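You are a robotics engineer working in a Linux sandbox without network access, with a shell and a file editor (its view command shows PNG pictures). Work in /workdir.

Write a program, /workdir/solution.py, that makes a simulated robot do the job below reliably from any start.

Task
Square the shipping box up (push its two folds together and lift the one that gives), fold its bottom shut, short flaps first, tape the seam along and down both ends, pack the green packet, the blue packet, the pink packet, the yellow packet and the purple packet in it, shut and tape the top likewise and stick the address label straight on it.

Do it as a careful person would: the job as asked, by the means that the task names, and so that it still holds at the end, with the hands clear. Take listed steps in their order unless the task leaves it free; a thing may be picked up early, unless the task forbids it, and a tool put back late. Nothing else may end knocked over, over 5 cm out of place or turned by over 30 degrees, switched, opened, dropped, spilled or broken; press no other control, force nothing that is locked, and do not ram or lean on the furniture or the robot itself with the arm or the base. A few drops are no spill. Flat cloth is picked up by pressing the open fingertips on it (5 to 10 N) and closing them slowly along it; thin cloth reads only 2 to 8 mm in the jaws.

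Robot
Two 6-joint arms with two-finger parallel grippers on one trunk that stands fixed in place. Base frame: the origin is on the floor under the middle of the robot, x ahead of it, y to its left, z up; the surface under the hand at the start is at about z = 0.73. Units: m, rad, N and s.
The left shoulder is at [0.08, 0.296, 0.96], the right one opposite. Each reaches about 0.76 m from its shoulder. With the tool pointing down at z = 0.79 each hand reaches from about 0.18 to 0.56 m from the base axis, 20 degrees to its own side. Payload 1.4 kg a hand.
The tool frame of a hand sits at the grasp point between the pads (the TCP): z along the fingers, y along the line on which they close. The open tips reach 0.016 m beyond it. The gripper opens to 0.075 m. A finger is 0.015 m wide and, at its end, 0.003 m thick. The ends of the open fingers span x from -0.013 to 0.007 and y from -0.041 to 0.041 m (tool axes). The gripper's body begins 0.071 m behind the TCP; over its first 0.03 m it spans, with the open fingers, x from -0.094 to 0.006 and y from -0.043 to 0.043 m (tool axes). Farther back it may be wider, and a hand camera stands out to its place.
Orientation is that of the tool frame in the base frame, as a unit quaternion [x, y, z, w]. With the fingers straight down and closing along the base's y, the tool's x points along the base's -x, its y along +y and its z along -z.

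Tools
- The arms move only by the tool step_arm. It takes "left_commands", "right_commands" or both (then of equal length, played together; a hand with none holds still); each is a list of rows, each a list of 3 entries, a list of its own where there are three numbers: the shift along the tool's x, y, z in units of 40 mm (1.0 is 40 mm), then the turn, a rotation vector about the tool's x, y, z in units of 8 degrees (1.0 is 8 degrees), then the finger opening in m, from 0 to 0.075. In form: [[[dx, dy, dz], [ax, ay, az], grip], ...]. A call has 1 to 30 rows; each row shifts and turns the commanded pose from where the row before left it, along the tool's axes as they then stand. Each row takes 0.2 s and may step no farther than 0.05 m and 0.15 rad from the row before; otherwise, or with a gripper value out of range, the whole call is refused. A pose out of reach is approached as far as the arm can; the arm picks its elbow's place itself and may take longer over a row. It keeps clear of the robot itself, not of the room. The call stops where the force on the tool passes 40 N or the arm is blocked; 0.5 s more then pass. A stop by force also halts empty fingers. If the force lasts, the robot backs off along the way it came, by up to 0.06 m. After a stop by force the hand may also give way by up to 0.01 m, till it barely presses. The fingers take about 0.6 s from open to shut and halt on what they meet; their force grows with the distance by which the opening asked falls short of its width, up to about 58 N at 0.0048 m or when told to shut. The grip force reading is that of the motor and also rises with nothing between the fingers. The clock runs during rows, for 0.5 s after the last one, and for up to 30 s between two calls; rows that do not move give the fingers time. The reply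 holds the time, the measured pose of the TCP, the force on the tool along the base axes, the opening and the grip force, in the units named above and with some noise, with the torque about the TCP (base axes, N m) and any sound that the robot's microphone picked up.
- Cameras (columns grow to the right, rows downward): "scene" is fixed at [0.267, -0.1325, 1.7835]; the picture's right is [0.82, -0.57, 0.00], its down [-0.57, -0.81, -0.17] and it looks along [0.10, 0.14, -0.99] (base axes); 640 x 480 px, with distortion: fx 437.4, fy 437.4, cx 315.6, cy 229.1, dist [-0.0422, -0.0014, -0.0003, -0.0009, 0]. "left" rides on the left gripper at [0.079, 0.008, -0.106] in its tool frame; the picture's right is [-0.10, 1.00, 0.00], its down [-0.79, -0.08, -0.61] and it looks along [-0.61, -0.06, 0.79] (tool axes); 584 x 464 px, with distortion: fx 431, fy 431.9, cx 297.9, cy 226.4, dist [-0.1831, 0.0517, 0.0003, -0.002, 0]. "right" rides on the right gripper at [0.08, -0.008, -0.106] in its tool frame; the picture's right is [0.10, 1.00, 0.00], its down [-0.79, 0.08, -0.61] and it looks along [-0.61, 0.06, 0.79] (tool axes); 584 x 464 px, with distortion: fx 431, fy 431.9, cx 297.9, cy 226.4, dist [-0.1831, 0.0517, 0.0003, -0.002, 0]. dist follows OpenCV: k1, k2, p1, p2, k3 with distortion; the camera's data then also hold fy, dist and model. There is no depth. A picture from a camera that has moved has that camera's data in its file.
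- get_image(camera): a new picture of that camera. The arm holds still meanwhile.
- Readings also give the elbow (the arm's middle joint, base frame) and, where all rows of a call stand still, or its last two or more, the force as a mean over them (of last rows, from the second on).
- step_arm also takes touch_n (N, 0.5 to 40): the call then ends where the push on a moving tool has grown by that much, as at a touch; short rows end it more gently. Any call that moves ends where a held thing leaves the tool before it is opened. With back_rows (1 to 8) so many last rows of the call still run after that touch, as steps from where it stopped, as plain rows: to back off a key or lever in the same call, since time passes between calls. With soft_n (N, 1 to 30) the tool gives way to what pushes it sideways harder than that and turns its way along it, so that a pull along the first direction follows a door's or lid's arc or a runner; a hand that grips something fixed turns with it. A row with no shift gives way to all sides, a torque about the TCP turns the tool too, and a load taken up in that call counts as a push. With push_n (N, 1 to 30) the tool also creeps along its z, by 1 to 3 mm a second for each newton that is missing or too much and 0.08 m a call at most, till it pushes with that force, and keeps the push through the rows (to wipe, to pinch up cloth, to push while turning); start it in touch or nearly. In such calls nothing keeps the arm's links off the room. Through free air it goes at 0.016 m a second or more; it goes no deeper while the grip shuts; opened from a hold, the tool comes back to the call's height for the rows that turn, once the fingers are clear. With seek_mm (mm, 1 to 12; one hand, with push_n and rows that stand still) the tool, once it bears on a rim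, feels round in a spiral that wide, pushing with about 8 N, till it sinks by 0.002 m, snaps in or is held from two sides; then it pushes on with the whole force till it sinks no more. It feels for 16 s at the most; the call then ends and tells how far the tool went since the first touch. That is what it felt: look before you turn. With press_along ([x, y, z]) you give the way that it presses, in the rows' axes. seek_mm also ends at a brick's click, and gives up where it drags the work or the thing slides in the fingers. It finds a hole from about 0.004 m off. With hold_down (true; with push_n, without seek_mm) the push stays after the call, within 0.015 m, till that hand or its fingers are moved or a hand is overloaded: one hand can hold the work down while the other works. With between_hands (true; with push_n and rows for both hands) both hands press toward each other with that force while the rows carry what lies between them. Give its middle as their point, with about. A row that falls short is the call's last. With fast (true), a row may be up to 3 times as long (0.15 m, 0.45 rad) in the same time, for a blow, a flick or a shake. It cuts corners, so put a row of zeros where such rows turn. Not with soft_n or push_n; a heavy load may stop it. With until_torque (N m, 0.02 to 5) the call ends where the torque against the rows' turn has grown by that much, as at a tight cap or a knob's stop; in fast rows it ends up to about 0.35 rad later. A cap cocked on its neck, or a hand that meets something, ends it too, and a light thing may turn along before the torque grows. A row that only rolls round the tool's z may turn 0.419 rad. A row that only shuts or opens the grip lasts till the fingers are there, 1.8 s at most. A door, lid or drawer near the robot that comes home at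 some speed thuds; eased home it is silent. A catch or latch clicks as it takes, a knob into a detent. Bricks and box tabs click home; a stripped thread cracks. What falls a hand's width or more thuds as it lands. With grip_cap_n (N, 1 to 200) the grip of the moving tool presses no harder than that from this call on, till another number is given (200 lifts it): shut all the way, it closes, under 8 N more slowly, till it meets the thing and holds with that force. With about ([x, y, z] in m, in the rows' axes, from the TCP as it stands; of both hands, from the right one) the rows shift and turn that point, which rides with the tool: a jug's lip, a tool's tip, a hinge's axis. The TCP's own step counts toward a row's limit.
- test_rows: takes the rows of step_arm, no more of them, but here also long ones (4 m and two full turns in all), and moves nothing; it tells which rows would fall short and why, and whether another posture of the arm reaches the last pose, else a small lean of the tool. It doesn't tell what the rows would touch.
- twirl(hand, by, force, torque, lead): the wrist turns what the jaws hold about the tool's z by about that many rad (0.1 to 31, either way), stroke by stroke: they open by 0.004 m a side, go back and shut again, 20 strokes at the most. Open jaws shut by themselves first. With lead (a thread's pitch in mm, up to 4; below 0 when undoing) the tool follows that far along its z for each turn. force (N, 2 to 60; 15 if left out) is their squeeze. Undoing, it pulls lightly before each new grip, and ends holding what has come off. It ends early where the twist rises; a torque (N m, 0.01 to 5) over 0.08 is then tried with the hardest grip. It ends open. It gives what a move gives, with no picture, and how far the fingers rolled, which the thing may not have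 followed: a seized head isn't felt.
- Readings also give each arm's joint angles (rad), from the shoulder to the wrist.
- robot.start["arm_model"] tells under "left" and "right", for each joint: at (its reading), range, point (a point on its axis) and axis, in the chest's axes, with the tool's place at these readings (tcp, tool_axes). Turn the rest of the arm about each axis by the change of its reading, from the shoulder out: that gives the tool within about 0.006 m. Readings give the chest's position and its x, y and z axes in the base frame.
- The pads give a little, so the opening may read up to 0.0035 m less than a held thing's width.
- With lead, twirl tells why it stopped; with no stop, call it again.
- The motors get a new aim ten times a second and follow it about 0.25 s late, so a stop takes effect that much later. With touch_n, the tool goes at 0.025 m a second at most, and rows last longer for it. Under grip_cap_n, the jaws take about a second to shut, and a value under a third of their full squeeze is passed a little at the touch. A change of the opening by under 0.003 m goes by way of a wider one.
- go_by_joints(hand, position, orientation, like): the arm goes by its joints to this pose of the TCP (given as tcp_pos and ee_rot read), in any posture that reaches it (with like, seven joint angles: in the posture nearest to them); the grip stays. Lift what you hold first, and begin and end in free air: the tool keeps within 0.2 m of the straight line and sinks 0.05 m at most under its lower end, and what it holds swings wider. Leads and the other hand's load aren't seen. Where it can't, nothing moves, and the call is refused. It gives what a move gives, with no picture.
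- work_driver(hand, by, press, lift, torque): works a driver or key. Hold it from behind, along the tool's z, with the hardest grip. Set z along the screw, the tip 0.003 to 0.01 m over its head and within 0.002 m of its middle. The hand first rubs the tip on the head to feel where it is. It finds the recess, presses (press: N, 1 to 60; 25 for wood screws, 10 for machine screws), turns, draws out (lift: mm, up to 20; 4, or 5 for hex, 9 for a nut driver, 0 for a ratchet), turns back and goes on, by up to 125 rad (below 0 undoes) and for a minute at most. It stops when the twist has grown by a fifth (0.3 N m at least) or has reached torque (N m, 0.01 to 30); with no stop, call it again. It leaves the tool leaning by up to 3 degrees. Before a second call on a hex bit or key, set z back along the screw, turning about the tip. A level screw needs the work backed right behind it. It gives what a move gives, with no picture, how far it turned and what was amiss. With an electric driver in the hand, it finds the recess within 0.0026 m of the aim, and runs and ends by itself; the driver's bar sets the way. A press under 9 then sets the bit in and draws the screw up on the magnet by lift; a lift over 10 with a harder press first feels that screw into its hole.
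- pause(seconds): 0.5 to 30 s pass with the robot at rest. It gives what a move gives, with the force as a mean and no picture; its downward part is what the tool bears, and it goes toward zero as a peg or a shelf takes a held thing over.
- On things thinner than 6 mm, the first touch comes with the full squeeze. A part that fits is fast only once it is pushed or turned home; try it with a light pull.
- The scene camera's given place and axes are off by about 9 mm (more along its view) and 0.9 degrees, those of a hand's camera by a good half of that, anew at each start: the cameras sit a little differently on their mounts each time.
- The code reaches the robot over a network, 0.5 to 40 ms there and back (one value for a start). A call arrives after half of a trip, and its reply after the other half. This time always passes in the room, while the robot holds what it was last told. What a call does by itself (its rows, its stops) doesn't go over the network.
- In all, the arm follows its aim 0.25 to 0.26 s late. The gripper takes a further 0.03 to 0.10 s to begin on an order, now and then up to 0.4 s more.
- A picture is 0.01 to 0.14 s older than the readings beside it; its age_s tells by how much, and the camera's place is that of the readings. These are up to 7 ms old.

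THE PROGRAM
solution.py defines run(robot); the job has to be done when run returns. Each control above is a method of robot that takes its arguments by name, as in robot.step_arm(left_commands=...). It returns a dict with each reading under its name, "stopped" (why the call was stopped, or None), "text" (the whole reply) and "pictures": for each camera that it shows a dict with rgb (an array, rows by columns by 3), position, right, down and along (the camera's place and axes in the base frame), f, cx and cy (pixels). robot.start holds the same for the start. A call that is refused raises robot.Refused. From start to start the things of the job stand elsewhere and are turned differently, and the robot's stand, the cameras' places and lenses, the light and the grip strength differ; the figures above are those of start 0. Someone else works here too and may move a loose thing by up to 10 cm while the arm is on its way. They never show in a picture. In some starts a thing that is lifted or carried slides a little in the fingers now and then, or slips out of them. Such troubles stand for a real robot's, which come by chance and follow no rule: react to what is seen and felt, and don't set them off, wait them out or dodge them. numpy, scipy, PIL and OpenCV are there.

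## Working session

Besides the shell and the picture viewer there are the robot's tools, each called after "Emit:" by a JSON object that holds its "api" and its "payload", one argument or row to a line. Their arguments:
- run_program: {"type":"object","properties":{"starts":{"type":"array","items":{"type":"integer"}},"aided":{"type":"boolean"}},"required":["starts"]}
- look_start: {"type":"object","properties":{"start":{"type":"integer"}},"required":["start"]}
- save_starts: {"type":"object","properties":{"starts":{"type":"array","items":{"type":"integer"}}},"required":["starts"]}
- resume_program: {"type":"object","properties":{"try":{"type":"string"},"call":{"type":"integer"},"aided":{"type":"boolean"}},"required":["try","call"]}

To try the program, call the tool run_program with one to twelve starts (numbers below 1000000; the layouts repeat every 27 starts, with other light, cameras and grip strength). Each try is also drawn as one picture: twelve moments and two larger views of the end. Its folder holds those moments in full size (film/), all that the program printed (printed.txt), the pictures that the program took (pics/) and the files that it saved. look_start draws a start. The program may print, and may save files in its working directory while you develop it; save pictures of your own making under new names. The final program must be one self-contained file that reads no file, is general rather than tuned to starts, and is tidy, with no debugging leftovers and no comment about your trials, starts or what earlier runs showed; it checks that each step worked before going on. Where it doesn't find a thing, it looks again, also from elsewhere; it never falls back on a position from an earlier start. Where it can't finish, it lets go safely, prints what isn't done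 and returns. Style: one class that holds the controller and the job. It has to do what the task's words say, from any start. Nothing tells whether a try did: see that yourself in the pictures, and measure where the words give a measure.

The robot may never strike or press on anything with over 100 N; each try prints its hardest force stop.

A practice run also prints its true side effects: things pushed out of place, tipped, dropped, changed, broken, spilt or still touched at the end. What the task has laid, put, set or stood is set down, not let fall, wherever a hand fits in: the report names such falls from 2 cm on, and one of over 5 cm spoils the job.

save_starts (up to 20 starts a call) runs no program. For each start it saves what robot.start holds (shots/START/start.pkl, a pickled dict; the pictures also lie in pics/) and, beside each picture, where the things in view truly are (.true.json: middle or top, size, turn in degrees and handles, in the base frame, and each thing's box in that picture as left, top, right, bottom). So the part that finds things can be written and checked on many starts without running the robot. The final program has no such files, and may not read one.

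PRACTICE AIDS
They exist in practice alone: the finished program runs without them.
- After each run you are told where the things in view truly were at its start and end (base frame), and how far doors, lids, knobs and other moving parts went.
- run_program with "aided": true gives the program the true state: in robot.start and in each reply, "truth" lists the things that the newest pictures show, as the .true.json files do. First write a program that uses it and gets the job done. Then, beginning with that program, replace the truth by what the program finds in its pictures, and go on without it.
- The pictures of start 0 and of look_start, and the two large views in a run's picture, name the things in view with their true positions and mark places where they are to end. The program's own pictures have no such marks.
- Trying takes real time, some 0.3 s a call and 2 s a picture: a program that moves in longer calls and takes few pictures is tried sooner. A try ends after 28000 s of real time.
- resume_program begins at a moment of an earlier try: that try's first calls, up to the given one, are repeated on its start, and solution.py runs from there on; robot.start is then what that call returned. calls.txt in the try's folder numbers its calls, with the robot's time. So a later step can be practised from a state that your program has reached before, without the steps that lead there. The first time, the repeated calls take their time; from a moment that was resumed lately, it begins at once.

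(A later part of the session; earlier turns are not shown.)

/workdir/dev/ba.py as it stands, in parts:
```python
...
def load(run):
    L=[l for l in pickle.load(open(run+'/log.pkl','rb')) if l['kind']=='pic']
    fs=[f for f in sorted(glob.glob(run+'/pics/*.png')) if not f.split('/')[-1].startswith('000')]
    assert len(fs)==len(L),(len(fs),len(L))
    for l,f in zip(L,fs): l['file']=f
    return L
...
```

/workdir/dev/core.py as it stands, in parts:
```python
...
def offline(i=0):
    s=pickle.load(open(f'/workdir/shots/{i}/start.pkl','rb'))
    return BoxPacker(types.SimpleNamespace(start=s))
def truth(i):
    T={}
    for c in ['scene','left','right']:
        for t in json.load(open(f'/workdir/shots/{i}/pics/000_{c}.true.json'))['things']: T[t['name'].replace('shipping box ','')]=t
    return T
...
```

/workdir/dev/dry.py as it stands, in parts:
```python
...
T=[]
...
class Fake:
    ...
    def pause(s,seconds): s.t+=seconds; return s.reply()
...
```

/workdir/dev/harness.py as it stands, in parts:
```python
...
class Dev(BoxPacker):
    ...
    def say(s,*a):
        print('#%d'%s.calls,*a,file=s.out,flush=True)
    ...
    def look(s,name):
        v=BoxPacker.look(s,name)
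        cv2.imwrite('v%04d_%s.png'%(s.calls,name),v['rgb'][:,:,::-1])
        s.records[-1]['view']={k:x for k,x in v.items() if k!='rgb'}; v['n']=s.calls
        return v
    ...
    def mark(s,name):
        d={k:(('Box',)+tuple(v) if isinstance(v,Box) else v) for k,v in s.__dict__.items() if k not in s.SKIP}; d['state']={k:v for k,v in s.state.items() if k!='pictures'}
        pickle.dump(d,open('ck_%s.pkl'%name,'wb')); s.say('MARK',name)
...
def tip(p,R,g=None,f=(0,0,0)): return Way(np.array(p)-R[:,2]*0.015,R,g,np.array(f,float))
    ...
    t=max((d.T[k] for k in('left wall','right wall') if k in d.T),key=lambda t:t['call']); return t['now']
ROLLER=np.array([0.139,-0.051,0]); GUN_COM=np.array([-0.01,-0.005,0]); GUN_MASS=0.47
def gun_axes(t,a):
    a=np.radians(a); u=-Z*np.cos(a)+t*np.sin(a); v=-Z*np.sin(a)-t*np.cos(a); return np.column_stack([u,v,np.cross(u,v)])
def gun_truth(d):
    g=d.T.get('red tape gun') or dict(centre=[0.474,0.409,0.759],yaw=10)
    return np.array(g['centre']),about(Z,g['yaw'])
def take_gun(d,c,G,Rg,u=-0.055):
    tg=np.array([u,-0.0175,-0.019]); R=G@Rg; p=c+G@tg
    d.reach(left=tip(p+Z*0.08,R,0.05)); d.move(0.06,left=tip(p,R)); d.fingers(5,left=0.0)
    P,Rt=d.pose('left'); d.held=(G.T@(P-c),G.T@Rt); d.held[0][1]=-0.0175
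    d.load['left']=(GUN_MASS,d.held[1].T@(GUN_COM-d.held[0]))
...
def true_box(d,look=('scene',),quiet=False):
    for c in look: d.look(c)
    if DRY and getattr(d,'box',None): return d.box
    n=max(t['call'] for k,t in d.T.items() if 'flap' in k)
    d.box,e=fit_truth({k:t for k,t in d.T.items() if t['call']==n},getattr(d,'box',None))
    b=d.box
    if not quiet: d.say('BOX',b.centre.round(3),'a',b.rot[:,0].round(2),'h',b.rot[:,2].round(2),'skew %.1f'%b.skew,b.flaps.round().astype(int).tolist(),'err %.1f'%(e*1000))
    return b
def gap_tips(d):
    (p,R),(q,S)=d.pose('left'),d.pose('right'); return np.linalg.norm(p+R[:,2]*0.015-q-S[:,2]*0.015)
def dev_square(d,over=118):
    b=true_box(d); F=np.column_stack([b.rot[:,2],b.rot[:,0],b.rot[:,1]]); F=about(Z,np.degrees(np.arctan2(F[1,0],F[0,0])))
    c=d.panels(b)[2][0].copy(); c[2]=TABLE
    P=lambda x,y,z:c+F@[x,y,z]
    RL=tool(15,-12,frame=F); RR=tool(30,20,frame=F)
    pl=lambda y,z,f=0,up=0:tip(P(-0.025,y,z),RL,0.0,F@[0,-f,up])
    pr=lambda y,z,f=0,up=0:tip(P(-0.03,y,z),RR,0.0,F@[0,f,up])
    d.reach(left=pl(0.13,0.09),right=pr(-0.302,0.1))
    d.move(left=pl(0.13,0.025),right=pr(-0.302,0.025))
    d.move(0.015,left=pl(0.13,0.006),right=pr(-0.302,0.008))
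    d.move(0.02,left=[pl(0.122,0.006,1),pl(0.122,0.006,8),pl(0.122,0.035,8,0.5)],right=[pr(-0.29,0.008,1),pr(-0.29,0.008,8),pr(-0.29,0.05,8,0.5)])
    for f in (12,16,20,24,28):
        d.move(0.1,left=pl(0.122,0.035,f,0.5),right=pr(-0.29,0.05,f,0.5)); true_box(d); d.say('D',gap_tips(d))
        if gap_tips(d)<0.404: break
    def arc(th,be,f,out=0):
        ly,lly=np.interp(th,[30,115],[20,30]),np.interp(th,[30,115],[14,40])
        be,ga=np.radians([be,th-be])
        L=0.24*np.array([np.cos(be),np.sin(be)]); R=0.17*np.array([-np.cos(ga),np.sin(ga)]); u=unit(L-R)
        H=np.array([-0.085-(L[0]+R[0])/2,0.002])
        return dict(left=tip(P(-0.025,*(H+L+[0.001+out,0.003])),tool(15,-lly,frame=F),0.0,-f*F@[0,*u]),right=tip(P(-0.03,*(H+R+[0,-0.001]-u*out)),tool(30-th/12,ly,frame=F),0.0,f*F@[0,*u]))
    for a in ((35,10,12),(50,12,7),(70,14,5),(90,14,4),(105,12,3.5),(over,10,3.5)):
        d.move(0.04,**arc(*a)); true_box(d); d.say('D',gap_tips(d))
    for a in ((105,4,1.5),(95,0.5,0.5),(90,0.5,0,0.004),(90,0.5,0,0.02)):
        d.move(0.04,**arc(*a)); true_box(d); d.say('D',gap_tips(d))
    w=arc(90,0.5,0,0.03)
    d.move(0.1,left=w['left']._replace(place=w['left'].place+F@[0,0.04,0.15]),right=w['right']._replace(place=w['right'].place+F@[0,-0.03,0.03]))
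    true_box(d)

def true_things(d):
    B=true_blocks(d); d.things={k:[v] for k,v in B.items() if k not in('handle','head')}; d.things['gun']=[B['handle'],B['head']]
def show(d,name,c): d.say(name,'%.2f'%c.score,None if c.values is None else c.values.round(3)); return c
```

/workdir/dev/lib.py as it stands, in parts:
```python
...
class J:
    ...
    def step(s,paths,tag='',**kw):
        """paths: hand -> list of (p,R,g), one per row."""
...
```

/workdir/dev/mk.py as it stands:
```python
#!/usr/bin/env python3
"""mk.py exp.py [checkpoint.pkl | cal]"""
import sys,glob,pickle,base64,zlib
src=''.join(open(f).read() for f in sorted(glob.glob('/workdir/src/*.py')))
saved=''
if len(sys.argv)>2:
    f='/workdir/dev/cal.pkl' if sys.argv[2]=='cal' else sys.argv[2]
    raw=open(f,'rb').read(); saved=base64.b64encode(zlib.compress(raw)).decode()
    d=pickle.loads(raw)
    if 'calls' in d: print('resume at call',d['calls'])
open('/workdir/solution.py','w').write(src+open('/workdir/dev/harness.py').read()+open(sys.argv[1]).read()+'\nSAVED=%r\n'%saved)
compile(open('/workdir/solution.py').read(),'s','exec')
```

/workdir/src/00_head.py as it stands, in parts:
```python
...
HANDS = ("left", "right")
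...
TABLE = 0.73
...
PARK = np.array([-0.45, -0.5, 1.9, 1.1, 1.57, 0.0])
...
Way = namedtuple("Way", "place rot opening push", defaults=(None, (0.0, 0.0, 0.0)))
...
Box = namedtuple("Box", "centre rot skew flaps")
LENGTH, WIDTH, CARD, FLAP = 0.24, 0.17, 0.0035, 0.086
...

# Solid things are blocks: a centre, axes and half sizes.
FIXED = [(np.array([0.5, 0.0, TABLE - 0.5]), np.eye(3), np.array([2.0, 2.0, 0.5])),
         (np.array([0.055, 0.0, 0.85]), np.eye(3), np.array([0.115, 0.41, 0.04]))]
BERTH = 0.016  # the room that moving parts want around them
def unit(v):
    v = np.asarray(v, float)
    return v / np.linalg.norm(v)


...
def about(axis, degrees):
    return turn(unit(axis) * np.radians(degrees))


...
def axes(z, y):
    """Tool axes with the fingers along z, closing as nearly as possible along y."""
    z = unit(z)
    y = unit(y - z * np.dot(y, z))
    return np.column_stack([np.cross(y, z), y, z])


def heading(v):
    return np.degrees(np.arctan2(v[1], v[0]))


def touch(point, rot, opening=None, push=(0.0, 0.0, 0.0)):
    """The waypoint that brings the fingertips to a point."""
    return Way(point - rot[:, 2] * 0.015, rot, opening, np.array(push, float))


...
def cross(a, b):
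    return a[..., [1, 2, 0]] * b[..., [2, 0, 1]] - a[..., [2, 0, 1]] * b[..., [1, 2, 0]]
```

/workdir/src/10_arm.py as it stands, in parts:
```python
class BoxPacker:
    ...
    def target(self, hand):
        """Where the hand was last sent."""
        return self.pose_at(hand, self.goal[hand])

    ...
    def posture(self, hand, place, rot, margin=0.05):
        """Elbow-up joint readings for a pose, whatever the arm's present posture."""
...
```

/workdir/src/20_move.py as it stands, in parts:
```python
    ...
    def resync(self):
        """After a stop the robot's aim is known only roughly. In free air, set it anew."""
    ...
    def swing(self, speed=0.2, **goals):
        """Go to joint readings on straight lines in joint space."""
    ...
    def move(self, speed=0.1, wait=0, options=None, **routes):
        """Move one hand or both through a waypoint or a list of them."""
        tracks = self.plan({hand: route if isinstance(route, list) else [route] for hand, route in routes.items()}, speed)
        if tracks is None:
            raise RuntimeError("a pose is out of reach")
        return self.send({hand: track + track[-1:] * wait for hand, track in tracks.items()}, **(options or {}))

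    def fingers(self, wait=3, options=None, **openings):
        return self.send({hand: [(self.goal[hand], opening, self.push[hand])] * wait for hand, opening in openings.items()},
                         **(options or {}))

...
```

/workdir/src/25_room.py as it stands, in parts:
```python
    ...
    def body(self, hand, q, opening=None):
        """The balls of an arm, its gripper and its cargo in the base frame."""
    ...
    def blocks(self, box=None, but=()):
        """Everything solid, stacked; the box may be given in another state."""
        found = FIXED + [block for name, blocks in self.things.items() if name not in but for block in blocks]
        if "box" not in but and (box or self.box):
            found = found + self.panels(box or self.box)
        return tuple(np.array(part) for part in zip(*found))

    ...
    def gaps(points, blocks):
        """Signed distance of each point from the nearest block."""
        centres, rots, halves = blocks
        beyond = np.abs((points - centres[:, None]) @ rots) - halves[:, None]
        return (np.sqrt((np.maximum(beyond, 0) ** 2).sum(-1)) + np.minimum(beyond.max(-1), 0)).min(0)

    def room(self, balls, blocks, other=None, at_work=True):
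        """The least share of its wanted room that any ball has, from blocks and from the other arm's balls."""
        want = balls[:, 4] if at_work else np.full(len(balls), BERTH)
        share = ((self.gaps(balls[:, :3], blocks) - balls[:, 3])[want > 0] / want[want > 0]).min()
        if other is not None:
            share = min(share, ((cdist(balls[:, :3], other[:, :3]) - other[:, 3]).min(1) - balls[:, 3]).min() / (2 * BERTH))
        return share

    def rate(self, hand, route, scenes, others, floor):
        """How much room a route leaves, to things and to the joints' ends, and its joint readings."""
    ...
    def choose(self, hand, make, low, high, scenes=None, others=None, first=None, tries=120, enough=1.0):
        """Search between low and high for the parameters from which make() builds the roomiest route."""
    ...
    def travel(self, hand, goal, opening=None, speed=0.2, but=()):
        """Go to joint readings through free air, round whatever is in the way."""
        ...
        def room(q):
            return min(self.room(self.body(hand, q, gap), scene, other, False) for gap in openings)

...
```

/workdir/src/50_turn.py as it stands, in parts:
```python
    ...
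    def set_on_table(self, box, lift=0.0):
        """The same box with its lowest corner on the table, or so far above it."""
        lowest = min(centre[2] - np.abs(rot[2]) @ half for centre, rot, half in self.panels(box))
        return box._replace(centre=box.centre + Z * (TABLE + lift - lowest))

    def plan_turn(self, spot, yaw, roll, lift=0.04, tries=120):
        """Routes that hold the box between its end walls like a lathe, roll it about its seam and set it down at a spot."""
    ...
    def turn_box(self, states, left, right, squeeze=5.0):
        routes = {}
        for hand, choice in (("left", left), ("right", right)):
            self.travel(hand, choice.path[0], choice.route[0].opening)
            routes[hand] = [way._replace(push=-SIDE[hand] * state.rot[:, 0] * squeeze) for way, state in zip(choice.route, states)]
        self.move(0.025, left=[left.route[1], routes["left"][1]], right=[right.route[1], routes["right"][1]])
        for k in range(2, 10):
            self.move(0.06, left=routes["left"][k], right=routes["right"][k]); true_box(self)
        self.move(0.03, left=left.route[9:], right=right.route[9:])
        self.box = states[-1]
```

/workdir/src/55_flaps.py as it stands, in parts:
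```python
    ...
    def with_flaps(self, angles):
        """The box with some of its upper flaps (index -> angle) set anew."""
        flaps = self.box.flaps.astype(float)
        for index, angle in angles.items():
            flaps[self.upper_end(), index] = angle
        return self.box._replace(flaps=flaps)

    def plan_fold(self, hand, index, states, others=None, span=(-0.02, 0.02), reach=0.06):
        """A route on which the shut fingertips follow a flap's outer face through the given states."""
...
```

View /workdir/v/a.png

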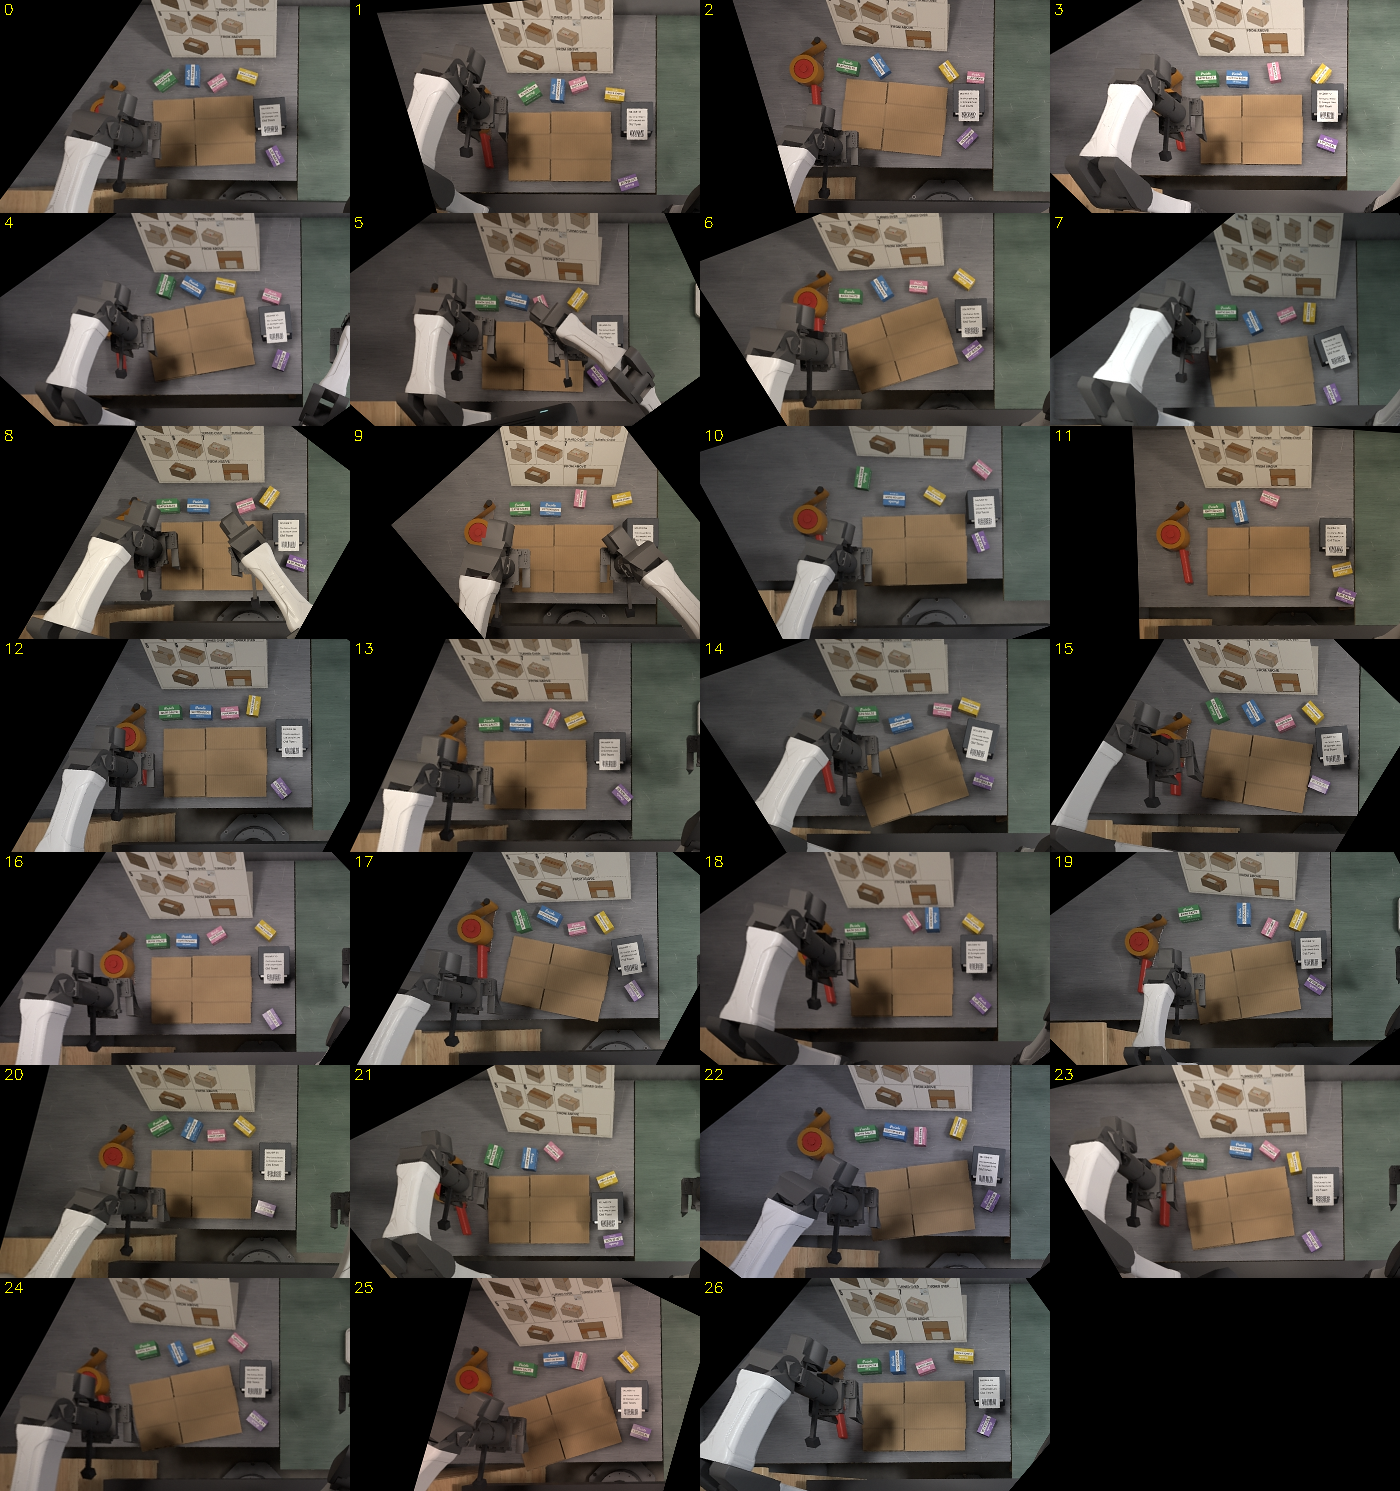

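```bash
cd /workdir
python3 - <<'E'
s=open('/workdir/src/00_head.py').read()
s=s.replace('''
# Solid things are blocks''','''
# The tape gun lying on its side: x to its nose, z up, from the middle of its outline.
ROLLER, ROLLER_RADIUS = np.array([0.139, -0.051, 0.0]), 0.012
ROLL, ROLL_RADIUS = np.array([0.035, 0.008, 0.0]), 0.054
HANDLE = np.array([-0.055, -0.0175, -0.019])  # where the fingertips go
GUN_MASS, GUN_BALANCE, GUN_HEIGHT = 0.47, np.array([-0.01, -0.005, 0.0]), 0.029
GUN_PARTS = [((-0.093, -0.017, 0.0), (0.062, 0.012, 0.016)), ((0.035, 0.008, 0.0), (0.054, 0.054, 0.029)),
             ((0.115, -0.03, 0.0), (0.038, 0.033, 0.029))]

# Solid things are blocks''')
s=s.replace('''def heading(v):''','''def leaning(forward, leftward, spin=0.0):
    """Tool axes with the fingers down, leaning toward +x and +y and spun about the vertical by so many degrees."""
    return axes([np.tan(np.radians(forward)), np.tan(np.radians(leftward)), -1], about(Z, spin) @ Y)


def heading(v):''')
open('/workdir/src/00_head.py','w').write(s)
s=open('/workdir/dev/harness.py').read()
s=s.replace("ROLLER=np.array([0.139,-0.051,0]); GUN_COM=np.array([-0.01,-0.005,0]); GUN_MASS=0.47\n","")
i,j=s.index('def take_gun'),s.index('WALLS=(')
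s=s[:i]+s[j:]
i,j=s.index('def dev_square'),s.index('def true_things')
s=s[:i]+s[j:]
s=s.replace("d.things['gun']=[B['handle'],B['head']]","d.set_gun(*gun_truth(d))")
open('/workdir/dev/harness.py','w').write(s)
E
cat > src/60_gun.py <<'E'

    # ---------------------------------------------------------------- the tape gun

    @staticmethod
    def gun_blocks(centre, rot):
        return [(centre + rot @ middle, rot, np.array(half)) for middle, half in GUN_PARTS]

    def set_gun(self, centre, rot):
        self.gun = (centre, rot)
        self.things["gun"] = self.gun_blocks(centre, rot)

    @staticmethod
    def gun_grasp(lean, backward):
        """The TCP and the tool's axes in the gun's frame."""
        return touch(HANDLE, leaning(lean, 0, 180 * backward))[:2]

    def set_held(self, held):
        """Note how the left hand holds the gun."""
        self.held = held
        ring = np.array([(np.cos(a), np.sin(a), 0) for a in np.arange(0, 6.28, 0.524)])
        outline = np.vstack([ROLL + ring * ROLL_RADIUS, [(0.1, -0.05, 0), (0.127, -0.026, 0), (-0.02, -0.035, 0)]])
        points = np.vstack([outline + Z * GUN_HEIGHT, outline - Z * GUN_HEIGHT])
        want = np.minimum(BERTH, 0.06 * np.linalg.norm((points - ROLLER)[:, :2], axis=1))
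        balls = np.vstack([np.c_[points, 0 * want, want], [(*ROLLER + Z * z, ROLLER_RADIUS, 0) for z in (-0.018, 0.018)],
                           [(u, -0.0175, 0, 0.016, 0.01) for u in (-0.14, -0.11, -0.08)]])
        balls[:, :3] = (balls[:, :3] - held[0]) @ held[1]
        self.cargo["left"] = balls
        self.load["left"] = (GUN_MASS, (GUN_BALANCE - held[0]) @ held[1])

    def gun_way(self, place, rot, point=np.zeros(3), push=np.zeros(3)):
        """The waypoint that brings a point of the held gun to a place, pushing there."""
        arm = rot @ (point - self.held[0])
        return Way(place - arm, rot @ self.held[1], None, np.r_[push, np.cross(arm, push)])

    def gun_pose(self):
        place, tool = self.pose("left")
        rot = tool @ self.held[1].T
        return place - rot @ self.held[0], rot

    def grasp_route(self, centre, rot, lean, backward):
        place, tool = self.gun_grasp(lean, backward)
        return [Way(centre + rot @ place + Z * height, rot @ tool, 0.05) for height in (0.07, 0.0)]

    def take_gun(self, backward):
        centre, rot = self.gun
        choice = self.choose("left", lambda lean: self.grasp_route(centre, rot, lean, backward), [0], [15 if backward else 40],
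                             [self.blocks(but=["gun"])] * 2, first=[10 if backward else 20], tries=20, enough=0.6)
        self.travel("left", choice.path[0], 0.05)
        self.move(0.06, left=choice.route[1])
        self.fingers(5, left=0.0)
        place, tool = self.pose("left")
        held = rot.T @ (place - centre)
        held[1] = HANDLE[1]
        self.set_held((held, axes(rot.T @ tool[:, 2] * [1, 0, 1], -Y if backward else Y)))
        del self.things["gun"]
        self.move(0.05, left=self.gun_way(centre + Z * 0.05, rot))

    def lay_gun(self, centre, rot):
        over = self.gun_way(centre + Z * 0.05, rot)
        self.travel("left", self.posture("left", *over[:2]), speed=0.15)
        self.move(0.06, left=self.gun_way(centre + Z * 0.012, rot))
        self.move(0.02, left=self.gun_way(centre - Z * 0.002, rot))
        centre, rot = self.gun_pose()
        self.load["left"], self.cargo["left"] = None, np.zeros((0, 5))
        self.fingers(2, left=0.0)
        self.fingers(4, left=0.05)
        place, tool = self.target("left")
        self.move(0.08, left=Way(place + Z * 0.07, tool))
        self.set_gun(np.r_[centre[:2], TABLE + GUN_HEIGHT], about(Z, heading(rot[:, 0])))

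    def find_gun_rest(self, left_of):
        """A place to the left of the work where the gun can be taken either way round."""
        home, home_rot = self.gun
        nearest = (home + home_rot @ [-0.155, 0, 0])[0] + 0.015

        def pose(x, y, yaw):
            rot = about(Z, yaw)
            corners = np.array([(-0.155, -0.03, 0), (-0.02, -0.05, 0), (-0.02, 0.06, 0), (0.09, 0.06, 0), (0.153, -0.063, 0)]) @ rot.T
            return np.array([nearest + x - corners[:, 0].min(), left_of + y - corners[:, 1].min(), home[2]]), rot

        def route(*values):
            return self.grasp_route(*pose(*values), 10, True)[1:] + self.grasp_route(*pose(*values), 10, True)[:1]

        best = None
        for values in [(x, y, yaw) for y in (0, 0.04) for x in (0, 0.04) for yaw in (-30, -45, -60, 110, 130)]:
            score = min(self.rate("left", self.grasp_route(*pose(*values), lean, backward), [self.blocks(but=["gun"])] * 2,
                                  [None] * 2, -9)[0] for lean, backward in ((15, False), (8, True)))
            if best is None or score > best[0] + 0.05:
                best = (score, values)
        return pose(*best[1])
E
cat > src/45_square.py <<'E'

    # ---------------------------------------------------------------- squaring

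    @staticmethod
    def flat_frame(box):
        """The point on the table under the flat box's left fold, and axes that run ahead, to the left and up."""
        frame = about(Z, heading(box.rot[:, 0]) - 90)
        return np.r_[box.centre[:2], TABLE] + frame @ Y * (LENGTH + WIDTH) / 2, frame

    def slide_flat(self, origin, frame):
        """Press on the flat box with both hands and draw it over the table."""
        start = self.flat_frame(self.box)
        routes = {}
        for hand, y in (("left", -0.04), ("right", -0.25)):
            def route(*angles):
                return [touch(o + f @ [-0.03, y, z], f @ leaning(*angles), 0.0, -Z * push) for (o, f), z, push in (
                    (start, 0.04, 0), (start, 0.018, 0), (start, 0.009, 3), ((origin, frame), 0.009, 3), ((origin, frame), 0.04, 0))]
            choice = self.choose(hand, route, [0, -20, -40], [40, 30, 40], first=[15, 0 if hand == "left" else 20, 0])
            self.travel(hand, choice.path[0], 0.0)
            routes[hand] = choice.route
        for k, speed in ((1, 0.08), (2, 0.02), (3, 0.05), (4, 0.06)):
            self.move(speed, **{hand: route[k] for hand, route in routes.items()})
E
cat > dev/e4.py <<'E'
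def main(d):
    d.swing(left=PARK,right=PARK); d.look('scene'); true_things(d); b=true_box(d)
    o,F=d.flat_frame(b); rest=d.find_gun_rest(o[1]+0.15); d.say(rest[0],heading(rest[1][:,0]))
    d.take_gun(False); d.lay_gun(*rest); d.look('left'); d.say(d.T.get('red tape gun'),d.gun)
    o0,F0=o+[-0.01,0.05,0],F
    d.slide_flat(o0,F0)
    if DRY: d.box=b._replace(centre=b.centre+o0-o)
    tz=lambda h:d.pose(h)[0][2]+d.pose(h)[1][2,2]*0.015-TABLE
    slips=0; i=0
    for ly,rho,zr in [(ly,rho,zr) for ly,rho in ((18,25),(18,-25),(18,0),(25,25)) for zr in (0.004,0.0055,0.007,0.0085)]:
        ll=(12,-ly); rl=(25,22); zl=0.001
        b=true_box(d); o,F=d.flat_frame(b)
        P=lambda x,y,z,k=0:(o+F@[x,y,z])*(1-k)+k*(o0+F0@[x,y,z])
        RL=F@leaning(*ll,rho*0.6); RR=F@leaning(*rl,-rho); hl,hr=0.015,0.02
        pl=lambda y,z,f=0,dn=0,k=0:tip(P(-0.02,y,z,k),RL,0.0,F@[0,-f,-dn])
        pr=lambda y,z,f=0,dn=0,k=0:tip(P(-0.02,-0.41-y,z,k),RR,0.0,F@[0,f,-dn])
        if i==0:
            for h,w in (('left',pl(0.012,0.04)),('right',pr(0.012,0.04))): d.travel(h,d.posture(h,*w[:2]),0.0)
        i+=1
        d.resync(); d.move(left=pl(0.012,0.022),right=pr(0.012,0.022))
        cl=[d.room(d.body(h,d.posture(h,*w[:2])),d.blocks(but=['box'])) for h,w in (('left',pl(0.012,0.003)),('right',pr(0.012,0.003)))]
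        d.move(0.015,left=pl(0.012,0.002,0,2),right=pr(0.012,0.002,0,2))
        z0=np.array([tz(h) for h in HANDS]); a,e=z0+[zl,zr]
        d.move(0.02,left=[pl(0.012,a),pl(0.003,a-0.001,1),pl(0.003,a-0.001,5)],right=[pr(0.012,e),pr(0.003,e-0.001,1),pr(0.003,e-0.001,5)])
        zs=np.array([tz(h) for h in HANDS])-z0
        d.move(0.03,left=pl(0.003,a+hl,6),right=pr(0.003,e+hr,6))
        res=[true_box(d,quiet=True).skew]; D=[gap_tips(d)]; f=6
        while f<24 and D[-1]>0.39 and res[-1]<2.8:
            f+=3; d.move(0.1,left=pl(0.003,a+hl,f),right=pr(0.003,e+hr,f)); res.append(true_box(d,(),quiet=True).skew); D.append(gap_tips(d))
        k=float(D[-1]>0.39)
        if k:
            d.move(0.1,left=pl(0.003,a+hl,5,k=k),right=pr(0.003,e+hr,5,k=k))
            d.move(0.03,left=[pl(0.003,a+0.001,2,k=k),pl(0.012,0.006,k=k)],right=[pr(0.003,e+0.002,2,k=k),pr(0.012,e+0.002,k=k)])
        d.move(0.05,left=pl(0.012,0.04,k=k),right=pr(0.012,0.04,k=k))
        print(ly,rho,(z0*1000).round(1),(zs*1000).round(1),'f',f,np.round(res[-2:],1),'SLIP' if D[-1]<0.39 else '',np.round(cl,1))
        slips+=D[-1]<0.39
        if slips>4: break
E
python3 dev/mk.py dev/e4.py cal; time python3 dev/dry.py 9 | tail -5; cut -c1-200 /tmp/dry/log.txt | grep -v '|' | head
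```

```text
25 25 [2. 2.] [0. 3.] f 24 [2. 2.]  [4.5 0.1]
25 25 [2. 2.] [0.  4.5] f 24 [2. 2.]  [4.5 0.1]
25 25 [2. 2.] [0. 6.] f 24 [2. 2.]  [4.5 0.1]
25 25 [2. 2.] [0.  7.5] f 24 [2. 2.]  [4.5 0.1]
dry: 318 s, 263 calls
#3 BOX [0.415 0.1   0.737] a [-0.  1. -0.] h [1. 0. 0.] skew 2.0 [[0, 0, 0, 0], [0, 0, 0, 0]] err 0.6
#3 [0.4856 0.586  0.759 ] -29.999999999999996
#14 None (array([0.4856, 0.586 , 0.759 ]), array([[ 0.866,  0.5  ,  0.   ],
       [-0.5  ,  0.866,  0.   ],
       [ 0.   ,  0.   ,  1.   ]]))
#263 MARK end
real	0m3.473s
user	0m3.539s
sys	0m0.072s
```

```bash
cd /workdir; python3 dev/dry.py 9 | awk 'NR%4==1'; cat > /tmp/a.py <<'E'
exec(open('/workdir/dev/core.py').read())
exec(open('/workdir/dev/harness.py').read())
b=offline(9); b.T=truth(9); true_things(b)
for sl in (0.05,0.08):
 for lx in (15,25,35):
  for rho in (25,0,-25):
    w=touch(np.array([0.385,-0.105+sl-0.012,0.733]),leaning(lx,22,-rho),0.0)
    B=b.body('right',b.posture('right',*w[:2]),0.0); g=b.gaps(B[:,:3],b.blocks())-B[:,3]; g[B[:,4]<0.01]=1; k=g.argmin()
    print(sl,lx,rho,g[k].round(4),B[k].round(3))
E
python3 /tmp/a.py
```

```text
18 25 [2. 2.] [0. 3.] f 24 [2. 2.]  [5.1 0.1]
18 -25 [2. 2.] [0. 3.] f 24 [2. 2.]  [4.9 3.1]
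18 0 [2. 2.] [0. 3.] f 24 [2. 2.]  [5.2 2. ]
25 25 [2. 2.] [0. 3.] f 24 [2. 2.]  [4.5 0.1]
dry: 318 s, 263 calls
0.05 15 25 0.0006 [ 0.446 -0.153  0.806  0.     0.012]
0.05 15 0 0.0081 [ 0.441 -0.137  0.81   0.     0.012]
0.05 15 -25 0.0313 [ 0.429 -0.116  0.816  0.     0.012]
0.05 25 25 0.0008 [ 0.427 -0.17   0.806  0.     0.012]
0.05 25 0 0.0247 [ 0.426 -0.136  0.82   0.     0.012]
0.05 25 -25 0.0431 [ 0.414 -0.116  0.822  0.     0.012]
0.05 35 25 0.0141 [ 0.415 -0.167  0.816  0.     0.012]
0.05 35 0 0.0308 [ 0.249 -0.124  0.761  0.     0.016]
0.05 35 -25 0.0307 [ 0.267 -0.155  0.761  0.     0.016]
0.08 15 25 0.008 [ 0.438 -0.142  0.795  0.     0.012]
0.08 15 0 0.0339 [ 0.44  -0.107  0.811  0.     0.012]
0.08 15 -25 0.058 [ 0.429 -0.086  0.816  0.     0.012]
0.08 25 25 0.0188 [ 0.427 -0.14   0.806  0.     0.012]
0.08 25 0 0.0422 [ 0.426 -0.106  0.82   0.     0.012]
0.08 25 -25 0.0491 [ 0.277 -0.131  0.779  0.     0.016]
0.08 35 25 0.0294 [ 0.415 -0.136  0.817  0.     0.012]
0.08 35 0 0.0311 [ 0.249 -0.094  0.761  0.     0.016]
0.08 35 -25 0.031 [ 0.267 -0.125  0.761  0.     0.016]
```

```bash
cd /workdir; sed -i 's/o0,F0=o+\[-0.01,0.05,0\]/o0,F0=o+[-0.01,0.07,0]/; s/rl=(25,22)/rl=(28,22)/' dev/e4.py; python3 dev/mk.py dev/e4.py cal; python3 dev/dry.py 9 | awk 'NR%4==1'
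```

```text
18 25 [2. 2.] [0. 3.] f 24 [2. 2.]  [4.5 1.1]
18 -25 [2. 2.] [0. 3.] f 24 [2. 2.]  [4.9 2.7]
18 0 [2. 2.] [0. 3.] f 24 [2. 2.]  [5.2 2.9]
25 25 [2. 2.] [0. 3.] f 24 [2. 2.]  [3.6 1.1]
dry: 317 s, 263 calls
```

Emit:
{"api": "run_program", "payload": {
  "starts": [9],
  "aided": true
}}

```text
start 9: the program ran to its end; ended at 260 s after 205 calls; force stops 0; side effects: none; picture: runs/030_start9/film.png
truly, at the start (base frame, m): shipping box middle [0.415, 0.185, 0.732], turned -90.0 degrees; green packet middle [0.61, 0.27, 0.746], turned -87.0 degrees; shipping box inside top [0.37, 0.185, 0.818], turned -90.0 degrees; blue packet middle [0.61, 0.15, 0.745], turned -92.0 degrees; pink packet middle [0.654, 0.033, 0.742], turned -7.0 degrees; yellow packet middle [0.651, -0.132, 0.744], turned -78.0 degrees; purple packet middle [0.391, -0.2, 0.742], turned 75.0 degrees; address label middle [0.48, -0.2, 0.805], turned -90.0 degrees; shipping box back bottom flap middle [0.321, 0.015, 0.742], turned to 0.0 degrees (shut 90.0, open 0.0); shipping box back wall middle [0.415, 0.015, 0.742], turned to 178.0 degrees (shut 90.0, open 0.0); shipping box left bottom flap middle [0.325, 0.22, 0.739], turned to 0.0 degrees (shut 90.0, open 0.0); shipping box back top flap middle [0.509, 0.015, 0.742], turned to 0.0 degrees (shut 90.0, open 0.0); label feeder middle [0.506, -0.2, 0.767], turned -90.0 degrees; shipping box front bottom flap middle [0.321, 0.185, 0.732], turned to 0.0 degrees (shut 90.0, open 0.0); shipping box left wall middle [0.415, 0.22, 0.739], turned to 2.0 degrees (shut 90.0, open 0.0); shipping box left top flap middle [0.505, 0.22, 0.739], turned to 0.0 degrees (shut 90.0, open 0.0)
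truly, at the end (base frame, m): shipping box middle [0.399, 0.224, 0.732], turned -87.0 degrees; green packet middle [0.61, 0.27, 0.746], turned -87.0 degrees; shipping box inside top [0.355, 0.222, 0.818], turned -87.0 degrees; blue packet middle [0.61, 0.15, 0.745], turned -92.0 degrees; pink packet middle [0.654, 0.033, 0.742], turned -7.0 degrees; yellow packet middle [0.651, -0.132, 0.744], turned -78.0 degrees; purple packet middle [0.391, -0.2, 0.742], turned 75.0 degrees; address label middle [0.48, -0.2, 0.805], turned -90.0 degrees; shipping box right bottom flap middle [0.319, 0.015, 0.735], turned to -0.1 degrees (shut 90.0, open 0.0); shipping box back wall middle [0.407, 0.055, 0.742], turned to 178.0 degrees (shut 90.0, open 0.0); shipping box back bottom flap middle [0.313, 0.05, 0.741], turned to 0.4 degrees (shut 90.0, open 0.0); shipping box left wall middle [0.398, 0.26, 0.739], turned to 2.0 degrees (shut 90.0, open 0.0); shipping box left top flap middle [0.488, 0.264, 0.739], turned to 0.0 degrees (shut 90.0, open 0.0); shipping box left bottom flap middle [0.308, 0.255, 0.738], turned to 0.3 degrees (shut 90.0, open 0.0); shipping box back top flap middle [0.501, 0.059, 0.742], turned to 0.1 degrees (shut 90.0, open 0.0); shipping box front top flap middle [0.493, 0.229, 0.732], turned to 0.3 degrees (shut 90.0, open 0.0)
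truly, parts that move: shipping box back bottom flap turns from 90 (shut) to 0 (open) degrees: 0 at the start, 0 to 0.4 on the way, 0.4 at the end; shipping box back wall turns from 90 (shut) to 0 (open) degrees: 178 at the start, 166.8 to 178 on the way, 178 at the end; shipping box left bottom flap turns from 90 (shut) to 0 (open) degrees: 0 at the start, 0 to 0.4 on the way, 0.3 at the end; shipping box back top flap turns from 90 (shut) to 0 (open) degrees: 0 at the start, 0 to 0.2 on the way, 0.1 at the end; shipping box front bottom flap turns from 90 (shut) to 0 (open) degrees: 0 at the start, -0.1 to 0.3 on the way, 0 at the end; shipping box left wall turns from 90 (shut) to 0 (open) degrees: 2 at the start, 2 to 13.2 on the way, 2 at the end; shipping box left top flap turns from 90 (shut) to 0 (open) degrees: 0 at the start, -0.1 to 0 on the way, 0 at the end; shipping box front top flap turns from 90 (shut) to 0 (open) degrees: 0 at the start, 0 to 0.4 on the way, 0.3 at the end
18 25 [2.6 2.6] [1.2 4.2] f 24 [2. 2.]  [4.8 0.4]
18 25 [2.3 2.8] [1.5 6.8] f 24 [2. 2.]  [4.7 1.1]
18 25 [2.5 2.5] [1.4 7.7] f 18 [ 2.7 13.2]  [4.6 1.1]
18 25 [2.7 2. ] [1.4 9.5] f 12 [2.  3.1]  [4.6 1.1]
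18 -25 [3.1 3.1] [0.9 6.2] f 6 [2.] SLIP [4.9 2.7]
18 -25 [3.7 3.3] [1.  5.5] f 6 [2.] SLIP [4.9 2.7]
18 -25 [3.4 3. ] [1.7 7.6] f 6 [2.] SLIP [4.3 2.5]
18 -25 [3.3 3.6] [1.6 9.3] f 6 [2.] SLIP [3.7 1. ]
18 0 [3.2 3. ] [1.3 5.8] f 18 [2.7 3.3]  [3.5 0.1]
18 0 [3.2 3.4] [1.1 6.6] f 15 [2.  3.7]  [4.8 1.5]
18 0 [3.1 2.8] [ 1.2 10.5] f 24 [2.4 2.5]  [5.1 1.9]
18 0 [2.6 3. ] [ 1.3 11.2] f 15 [2.  3.6]  [5.2 2.5]
25 25 [2.4 2.5] [1.6 5.9] f 24 [2. 2.]  [3.2 1.6]
25 25 [3.  3.2] [ 3.4 10.3] f 15 [2.1 4.6]  [3.1 1.9]
25 25 [2.7 2.8] [ 3.5 10.5] f 15 [2.  3.5]  [4.  0.7]
25 25 [3.  2.8] [ 8.2 23.1] f 6 [2.] SLIP [3.8 0.8]
```

```bash
cd /workdir
cat >> src/45_square.py <<'E'

    def tips(self, hand):
        place, rot = self.pose(hand)
        return place + rot[:, 2] * 0.015

    def span(self):
        return np.linalg.norm(self.tips("left") - self.tips("right"))

    @staticmethod
    def fold_ways(frame, left, right, force, skew=0.0, down=0.0):
        """Waypoints for shut fingertips on the two folds, pushing them together."""
        push = unit(left - right) * force
        opened = np.clip((skew - 20) / 100, 0, 1.1)
        return dict(left=touch(left, frame @ leaning(12, -18 - 22 * opened, 8), 0.0, -push - Z * down),
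                    right=touch(right, frame @ leaning(28 - 8 * opened, 22 + 8 * opened, -12), 0.0, push - Z * down))

    def move_both(self, speed, steps):
        return self.move(speed, **{hand: [step[hand] for step in steps] for hand in HANDS})

    def square_once(self, height, middle, overshoot):
        """Push the folds together, lift them till the walls give, and open the box beyond square. False if it stayed flat."""
        origin, frame = self.flat_frame(self.box)

        def flat(out, lifts, force=0.0, down=0.0):
            return self.fold_ways(frame, origin + frame @ [-0.02, out, lifts[0]],
                                  origin + frame @ [-0.02, -LENGTH - WIDTH - out, lifts[1]], force, 0, down)

        def arc(skew, tilt, force, out=0.0):
            long = LENGTH * np.array([0, np.cos(np.radians(tilt)), np.sin(np.radians(tilt))])
            short = WIDTH * np.array([0, -np.cos(np.radians(skew - tilt)), np.sin(np.radians(skew - tilt))])
            share = np.clip((skew - 30) / 60, 0, 1)
            hinge = origin + frame @ [-0.02, -LENGTH, 0.0045] + frame[:, 1] * share * (middle - origin[1] + LENGTH / 2)
            apart = unit(long - short) * out
            return self.fold_ways(frame, hinge + frame @ (long + apart * [1, 1, 0]), hinge + frame @ (short - apart), force, skew)

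        for hand, way in flat(0.012, (0.03, 0.03)).items():
            self.travel(hand, self.posture(hand, *way[:2]), 0.0)
        self.move_both(0.02, [flat(0.012, (0.002, 0.002), down=2)])
        level = np.array([self.tips(hand)[2] for hand in HANDS]) - TABLE + [0.0, height]
        self.move_both(0.02, [flat(0.012, level + 0.001), flat(0.003, level, 1), flat(0.003, level, 5)])
        self.say('level', level, [self.tips(hand)[2] - TABLE for hand in HANDS], self.span())
        if self.span() > 0.395:
            self.move_both(0.04, [flat(0.003, level + [0.016, 0.021], 7)])
        if self.span() > 0.395:
            self.move_both(0.1, [flat(0.003, level + [0.016, 0.021], 12)])
            before = self.span()
            self.move_both(0.1, [flat(0.003, level + [0.016, 0.021], 23)]); true_box(self, ())
            self.move_both(0.05, [arc(25, 10, 20), arc(38, 14, 11)]); true_box(self, ())
            self.say('span', before, self.span())
            if 0.33 < self.span() < before - 0.008:
                self.move_both(0.06, [arc(55, 16, 6), arc(75, 19, 4), arc(95, 23, 3.2), arc(110, 27, 3.2)]); true_box(self, ())
                aim = 110
                for _ in range(3):
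                    skew = np.degrees(np.arccos(np.clip(((self.span() + 0.003) ** 2 - LENGTH ** 2 - WIDTH ** 2) / (2 * LENGTH * WIDTH), -1, 1)))
                    self.say('skew', skew)
                    if skew > overshoot - 1.5 or aim > 140:
                        break
                    aim += min(20, overshoot - skew + 1)
                    self.move_both(0.05, [arc(aim, aim / 4, 3.2)]); true_box(self, ())
                self.move_both(0.07, [arc(108, 18, 2.2), arc(96, 6, 1.2), arc(90, 0.7, 0.5)]); true_box(self, ())
                away = arc(90, 0.7, 0, 0.03)
                self.move_both(0.06, [away, {hand: way._replace(place=way.place + Z * 0.02) for hand, way in away.items()}])
                return True
            if self.span() > 0.33:
                self.move_both(0.06, [flat(0.003, level + 0.01, 5), flat(0.003, level + 0.001, 2), flat(0.014, level + 0.003)])
        self.move_both(0.08, [flat(0.014, (0.04, 0.04))])
        return False
E
cat > dev/e11.py <<'E'
def main(d):
    d.swing(left=PARK,right=PARK); d.look('scene'); true_things(d); b=true_box(d,())
    o,F=d.flat_frame(b); rest=d.find_gun_rest(o[1]+0.15); d.say(rest[0],heading(rest[1][:,0]))
    d.take_gun(False); d.lay_gun(*rest)
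    o0,F0=o+[-0.01,0.06,0],F
    d.slide_flat(o0,F0)
    if DRY: d.box=b._replace(centre=b.centre+o0-o)
    for h in (0.007,0.0085,0.0055,0.007):
        b=true_box(d)
        if d.square_once(h,0.15,131) or DRY: break
    if DRY: d.box=d.set_on_table(Box(np.array([0.408,0.15,0]),about(Z,-3)@np.column_stack([Y,Z,X]),86,np.zeros((2,4))))
    b=true_box(d); d.mark('squared')
    st,l,r=d.plan_turn((0.39,0.15),90,90); show(d,'l',l); show(d,'r',r)
    d.turn_box(st,l,r); b=true_box(d); d.mark('stood')
    A=[0,0,25,50,75,95,120]
    st=[d.with_flaps({0:a,1:a}) for a in A]
    l=show(d,'l',d.plan_fold('left',0,st)); r=show(d,'r',d.plan_fold('right',1,st,[d.body('left',q,0) for q in l.path]))
    d.travel('left',l.path[0],0.0); d.travel('right',r.path[0],0.0)
    for k in [1,2,3,4,5,6,5,4,3]:
        d.move(0.05,left=l.route[k],right=r.route[k]); true_box(d,())
    d.robot.pause(seconds=2); true_box(d)
E
sed -i 's/right=routes\["right"\]\[k\]); true_box(self)/right=routes["right"][k]); true_box(self, ())/' src/50_turn.py
python3 dev/mk.py dev/e11.py cal; for s in 9 2; do time python3 dev/dry.py $s | tail -5; cut -c1-200 /tmp/dry/log.txt | grep -v '|' | head -20; done
```

```text
dry: 129 s, 65 calls
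#2 BOX [0.415 0.1   0.737] a [-0.  1. -0.] h [1. 0. 0.] skew 2.0 [[0, 0, 0, 0], [0, 0, 0, 0]] err 0.6
#2 [0.4856 0.586  0.759 ] -29.999999999999996
#25 level [0.002 0.009] [np.float64(0.002011650985922264), np.float64(0.008989647707024151)] 0.4160578998912495
#29 span 0.41615192178709964 0.3883572241213071
#30 skew 108.90831426486088
#31 skew 128.98122843629076
#32 skew 132.015960705259
#35 MARK squared
#35 l 1.50 [ 0.  22.5 30.   0.  22.5 30. ]
#35 r 0.61 [-179.084   22.187    2.284   13.314]
#50 MARK stood
#50 l 1.13 [ -0.001  15.424  28.013 -60.    180.     41.304  -3.093]
#50 r 1.17 [  -0.02   -48.849   42.289    3.989 -180.      35.171   -0.948]
#64 129.3  
#65 MARK end
dry: 118 s, 65 calls
#2 BOX [0.485 0.164 0.737] a [ 0.09  1.   -0.  ] h [ 1.   -0.09  0.  ] skew 2.0 [[0, 0, 0, 0], [0, 0, 0, 0]] err 0.6
#2 [0.4856 0.6496 0.759 ] -29.999999999999996
#25 level [0.002 0.009] [np.float64(0.002015194372049889), np.float64(0.008981093848193344)] 0.41606364051728234
#29 span 0.4162102011437203 0.38835932505403314
#30 skew 108.90899000610956
#31 skew 128.98164068610052
#32 skew 132.0122673953071
#35 MARK squared
#35 l 1.50 [ 0.  22.5 30.   0.  22.5 30. ]
#35 r 0.73 [-176.968   24.397   14.696   11.222]
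#50 MARK stood
#50 l 0.79 [  0.018   5.329  29.266 -19.303 100.488  30.767 -14.882]
#50 r 1.17 [   0.01   -76.35    34.569   45.315 -151.612   43.731   22.457]
#64 118.1  
#65 MARK end
real	0m6.410s
user	0m6.472s
sys	0m0.047s

real	0m7.422s
user	0m7.533s
sys	0m0.068s
```

```bash
cd /workdir; sed -i "s/^    o,F=d.flat_frame(b); rest=/    if 'red tape gun' not in d.T and not DRY: print('no gun truth'); assert abs(b.centre[0]-0.415)<0.002\n&/" dev/e11.py; python3 dev/mk.py dev/e11.py cal
```

```text
(no output)
```

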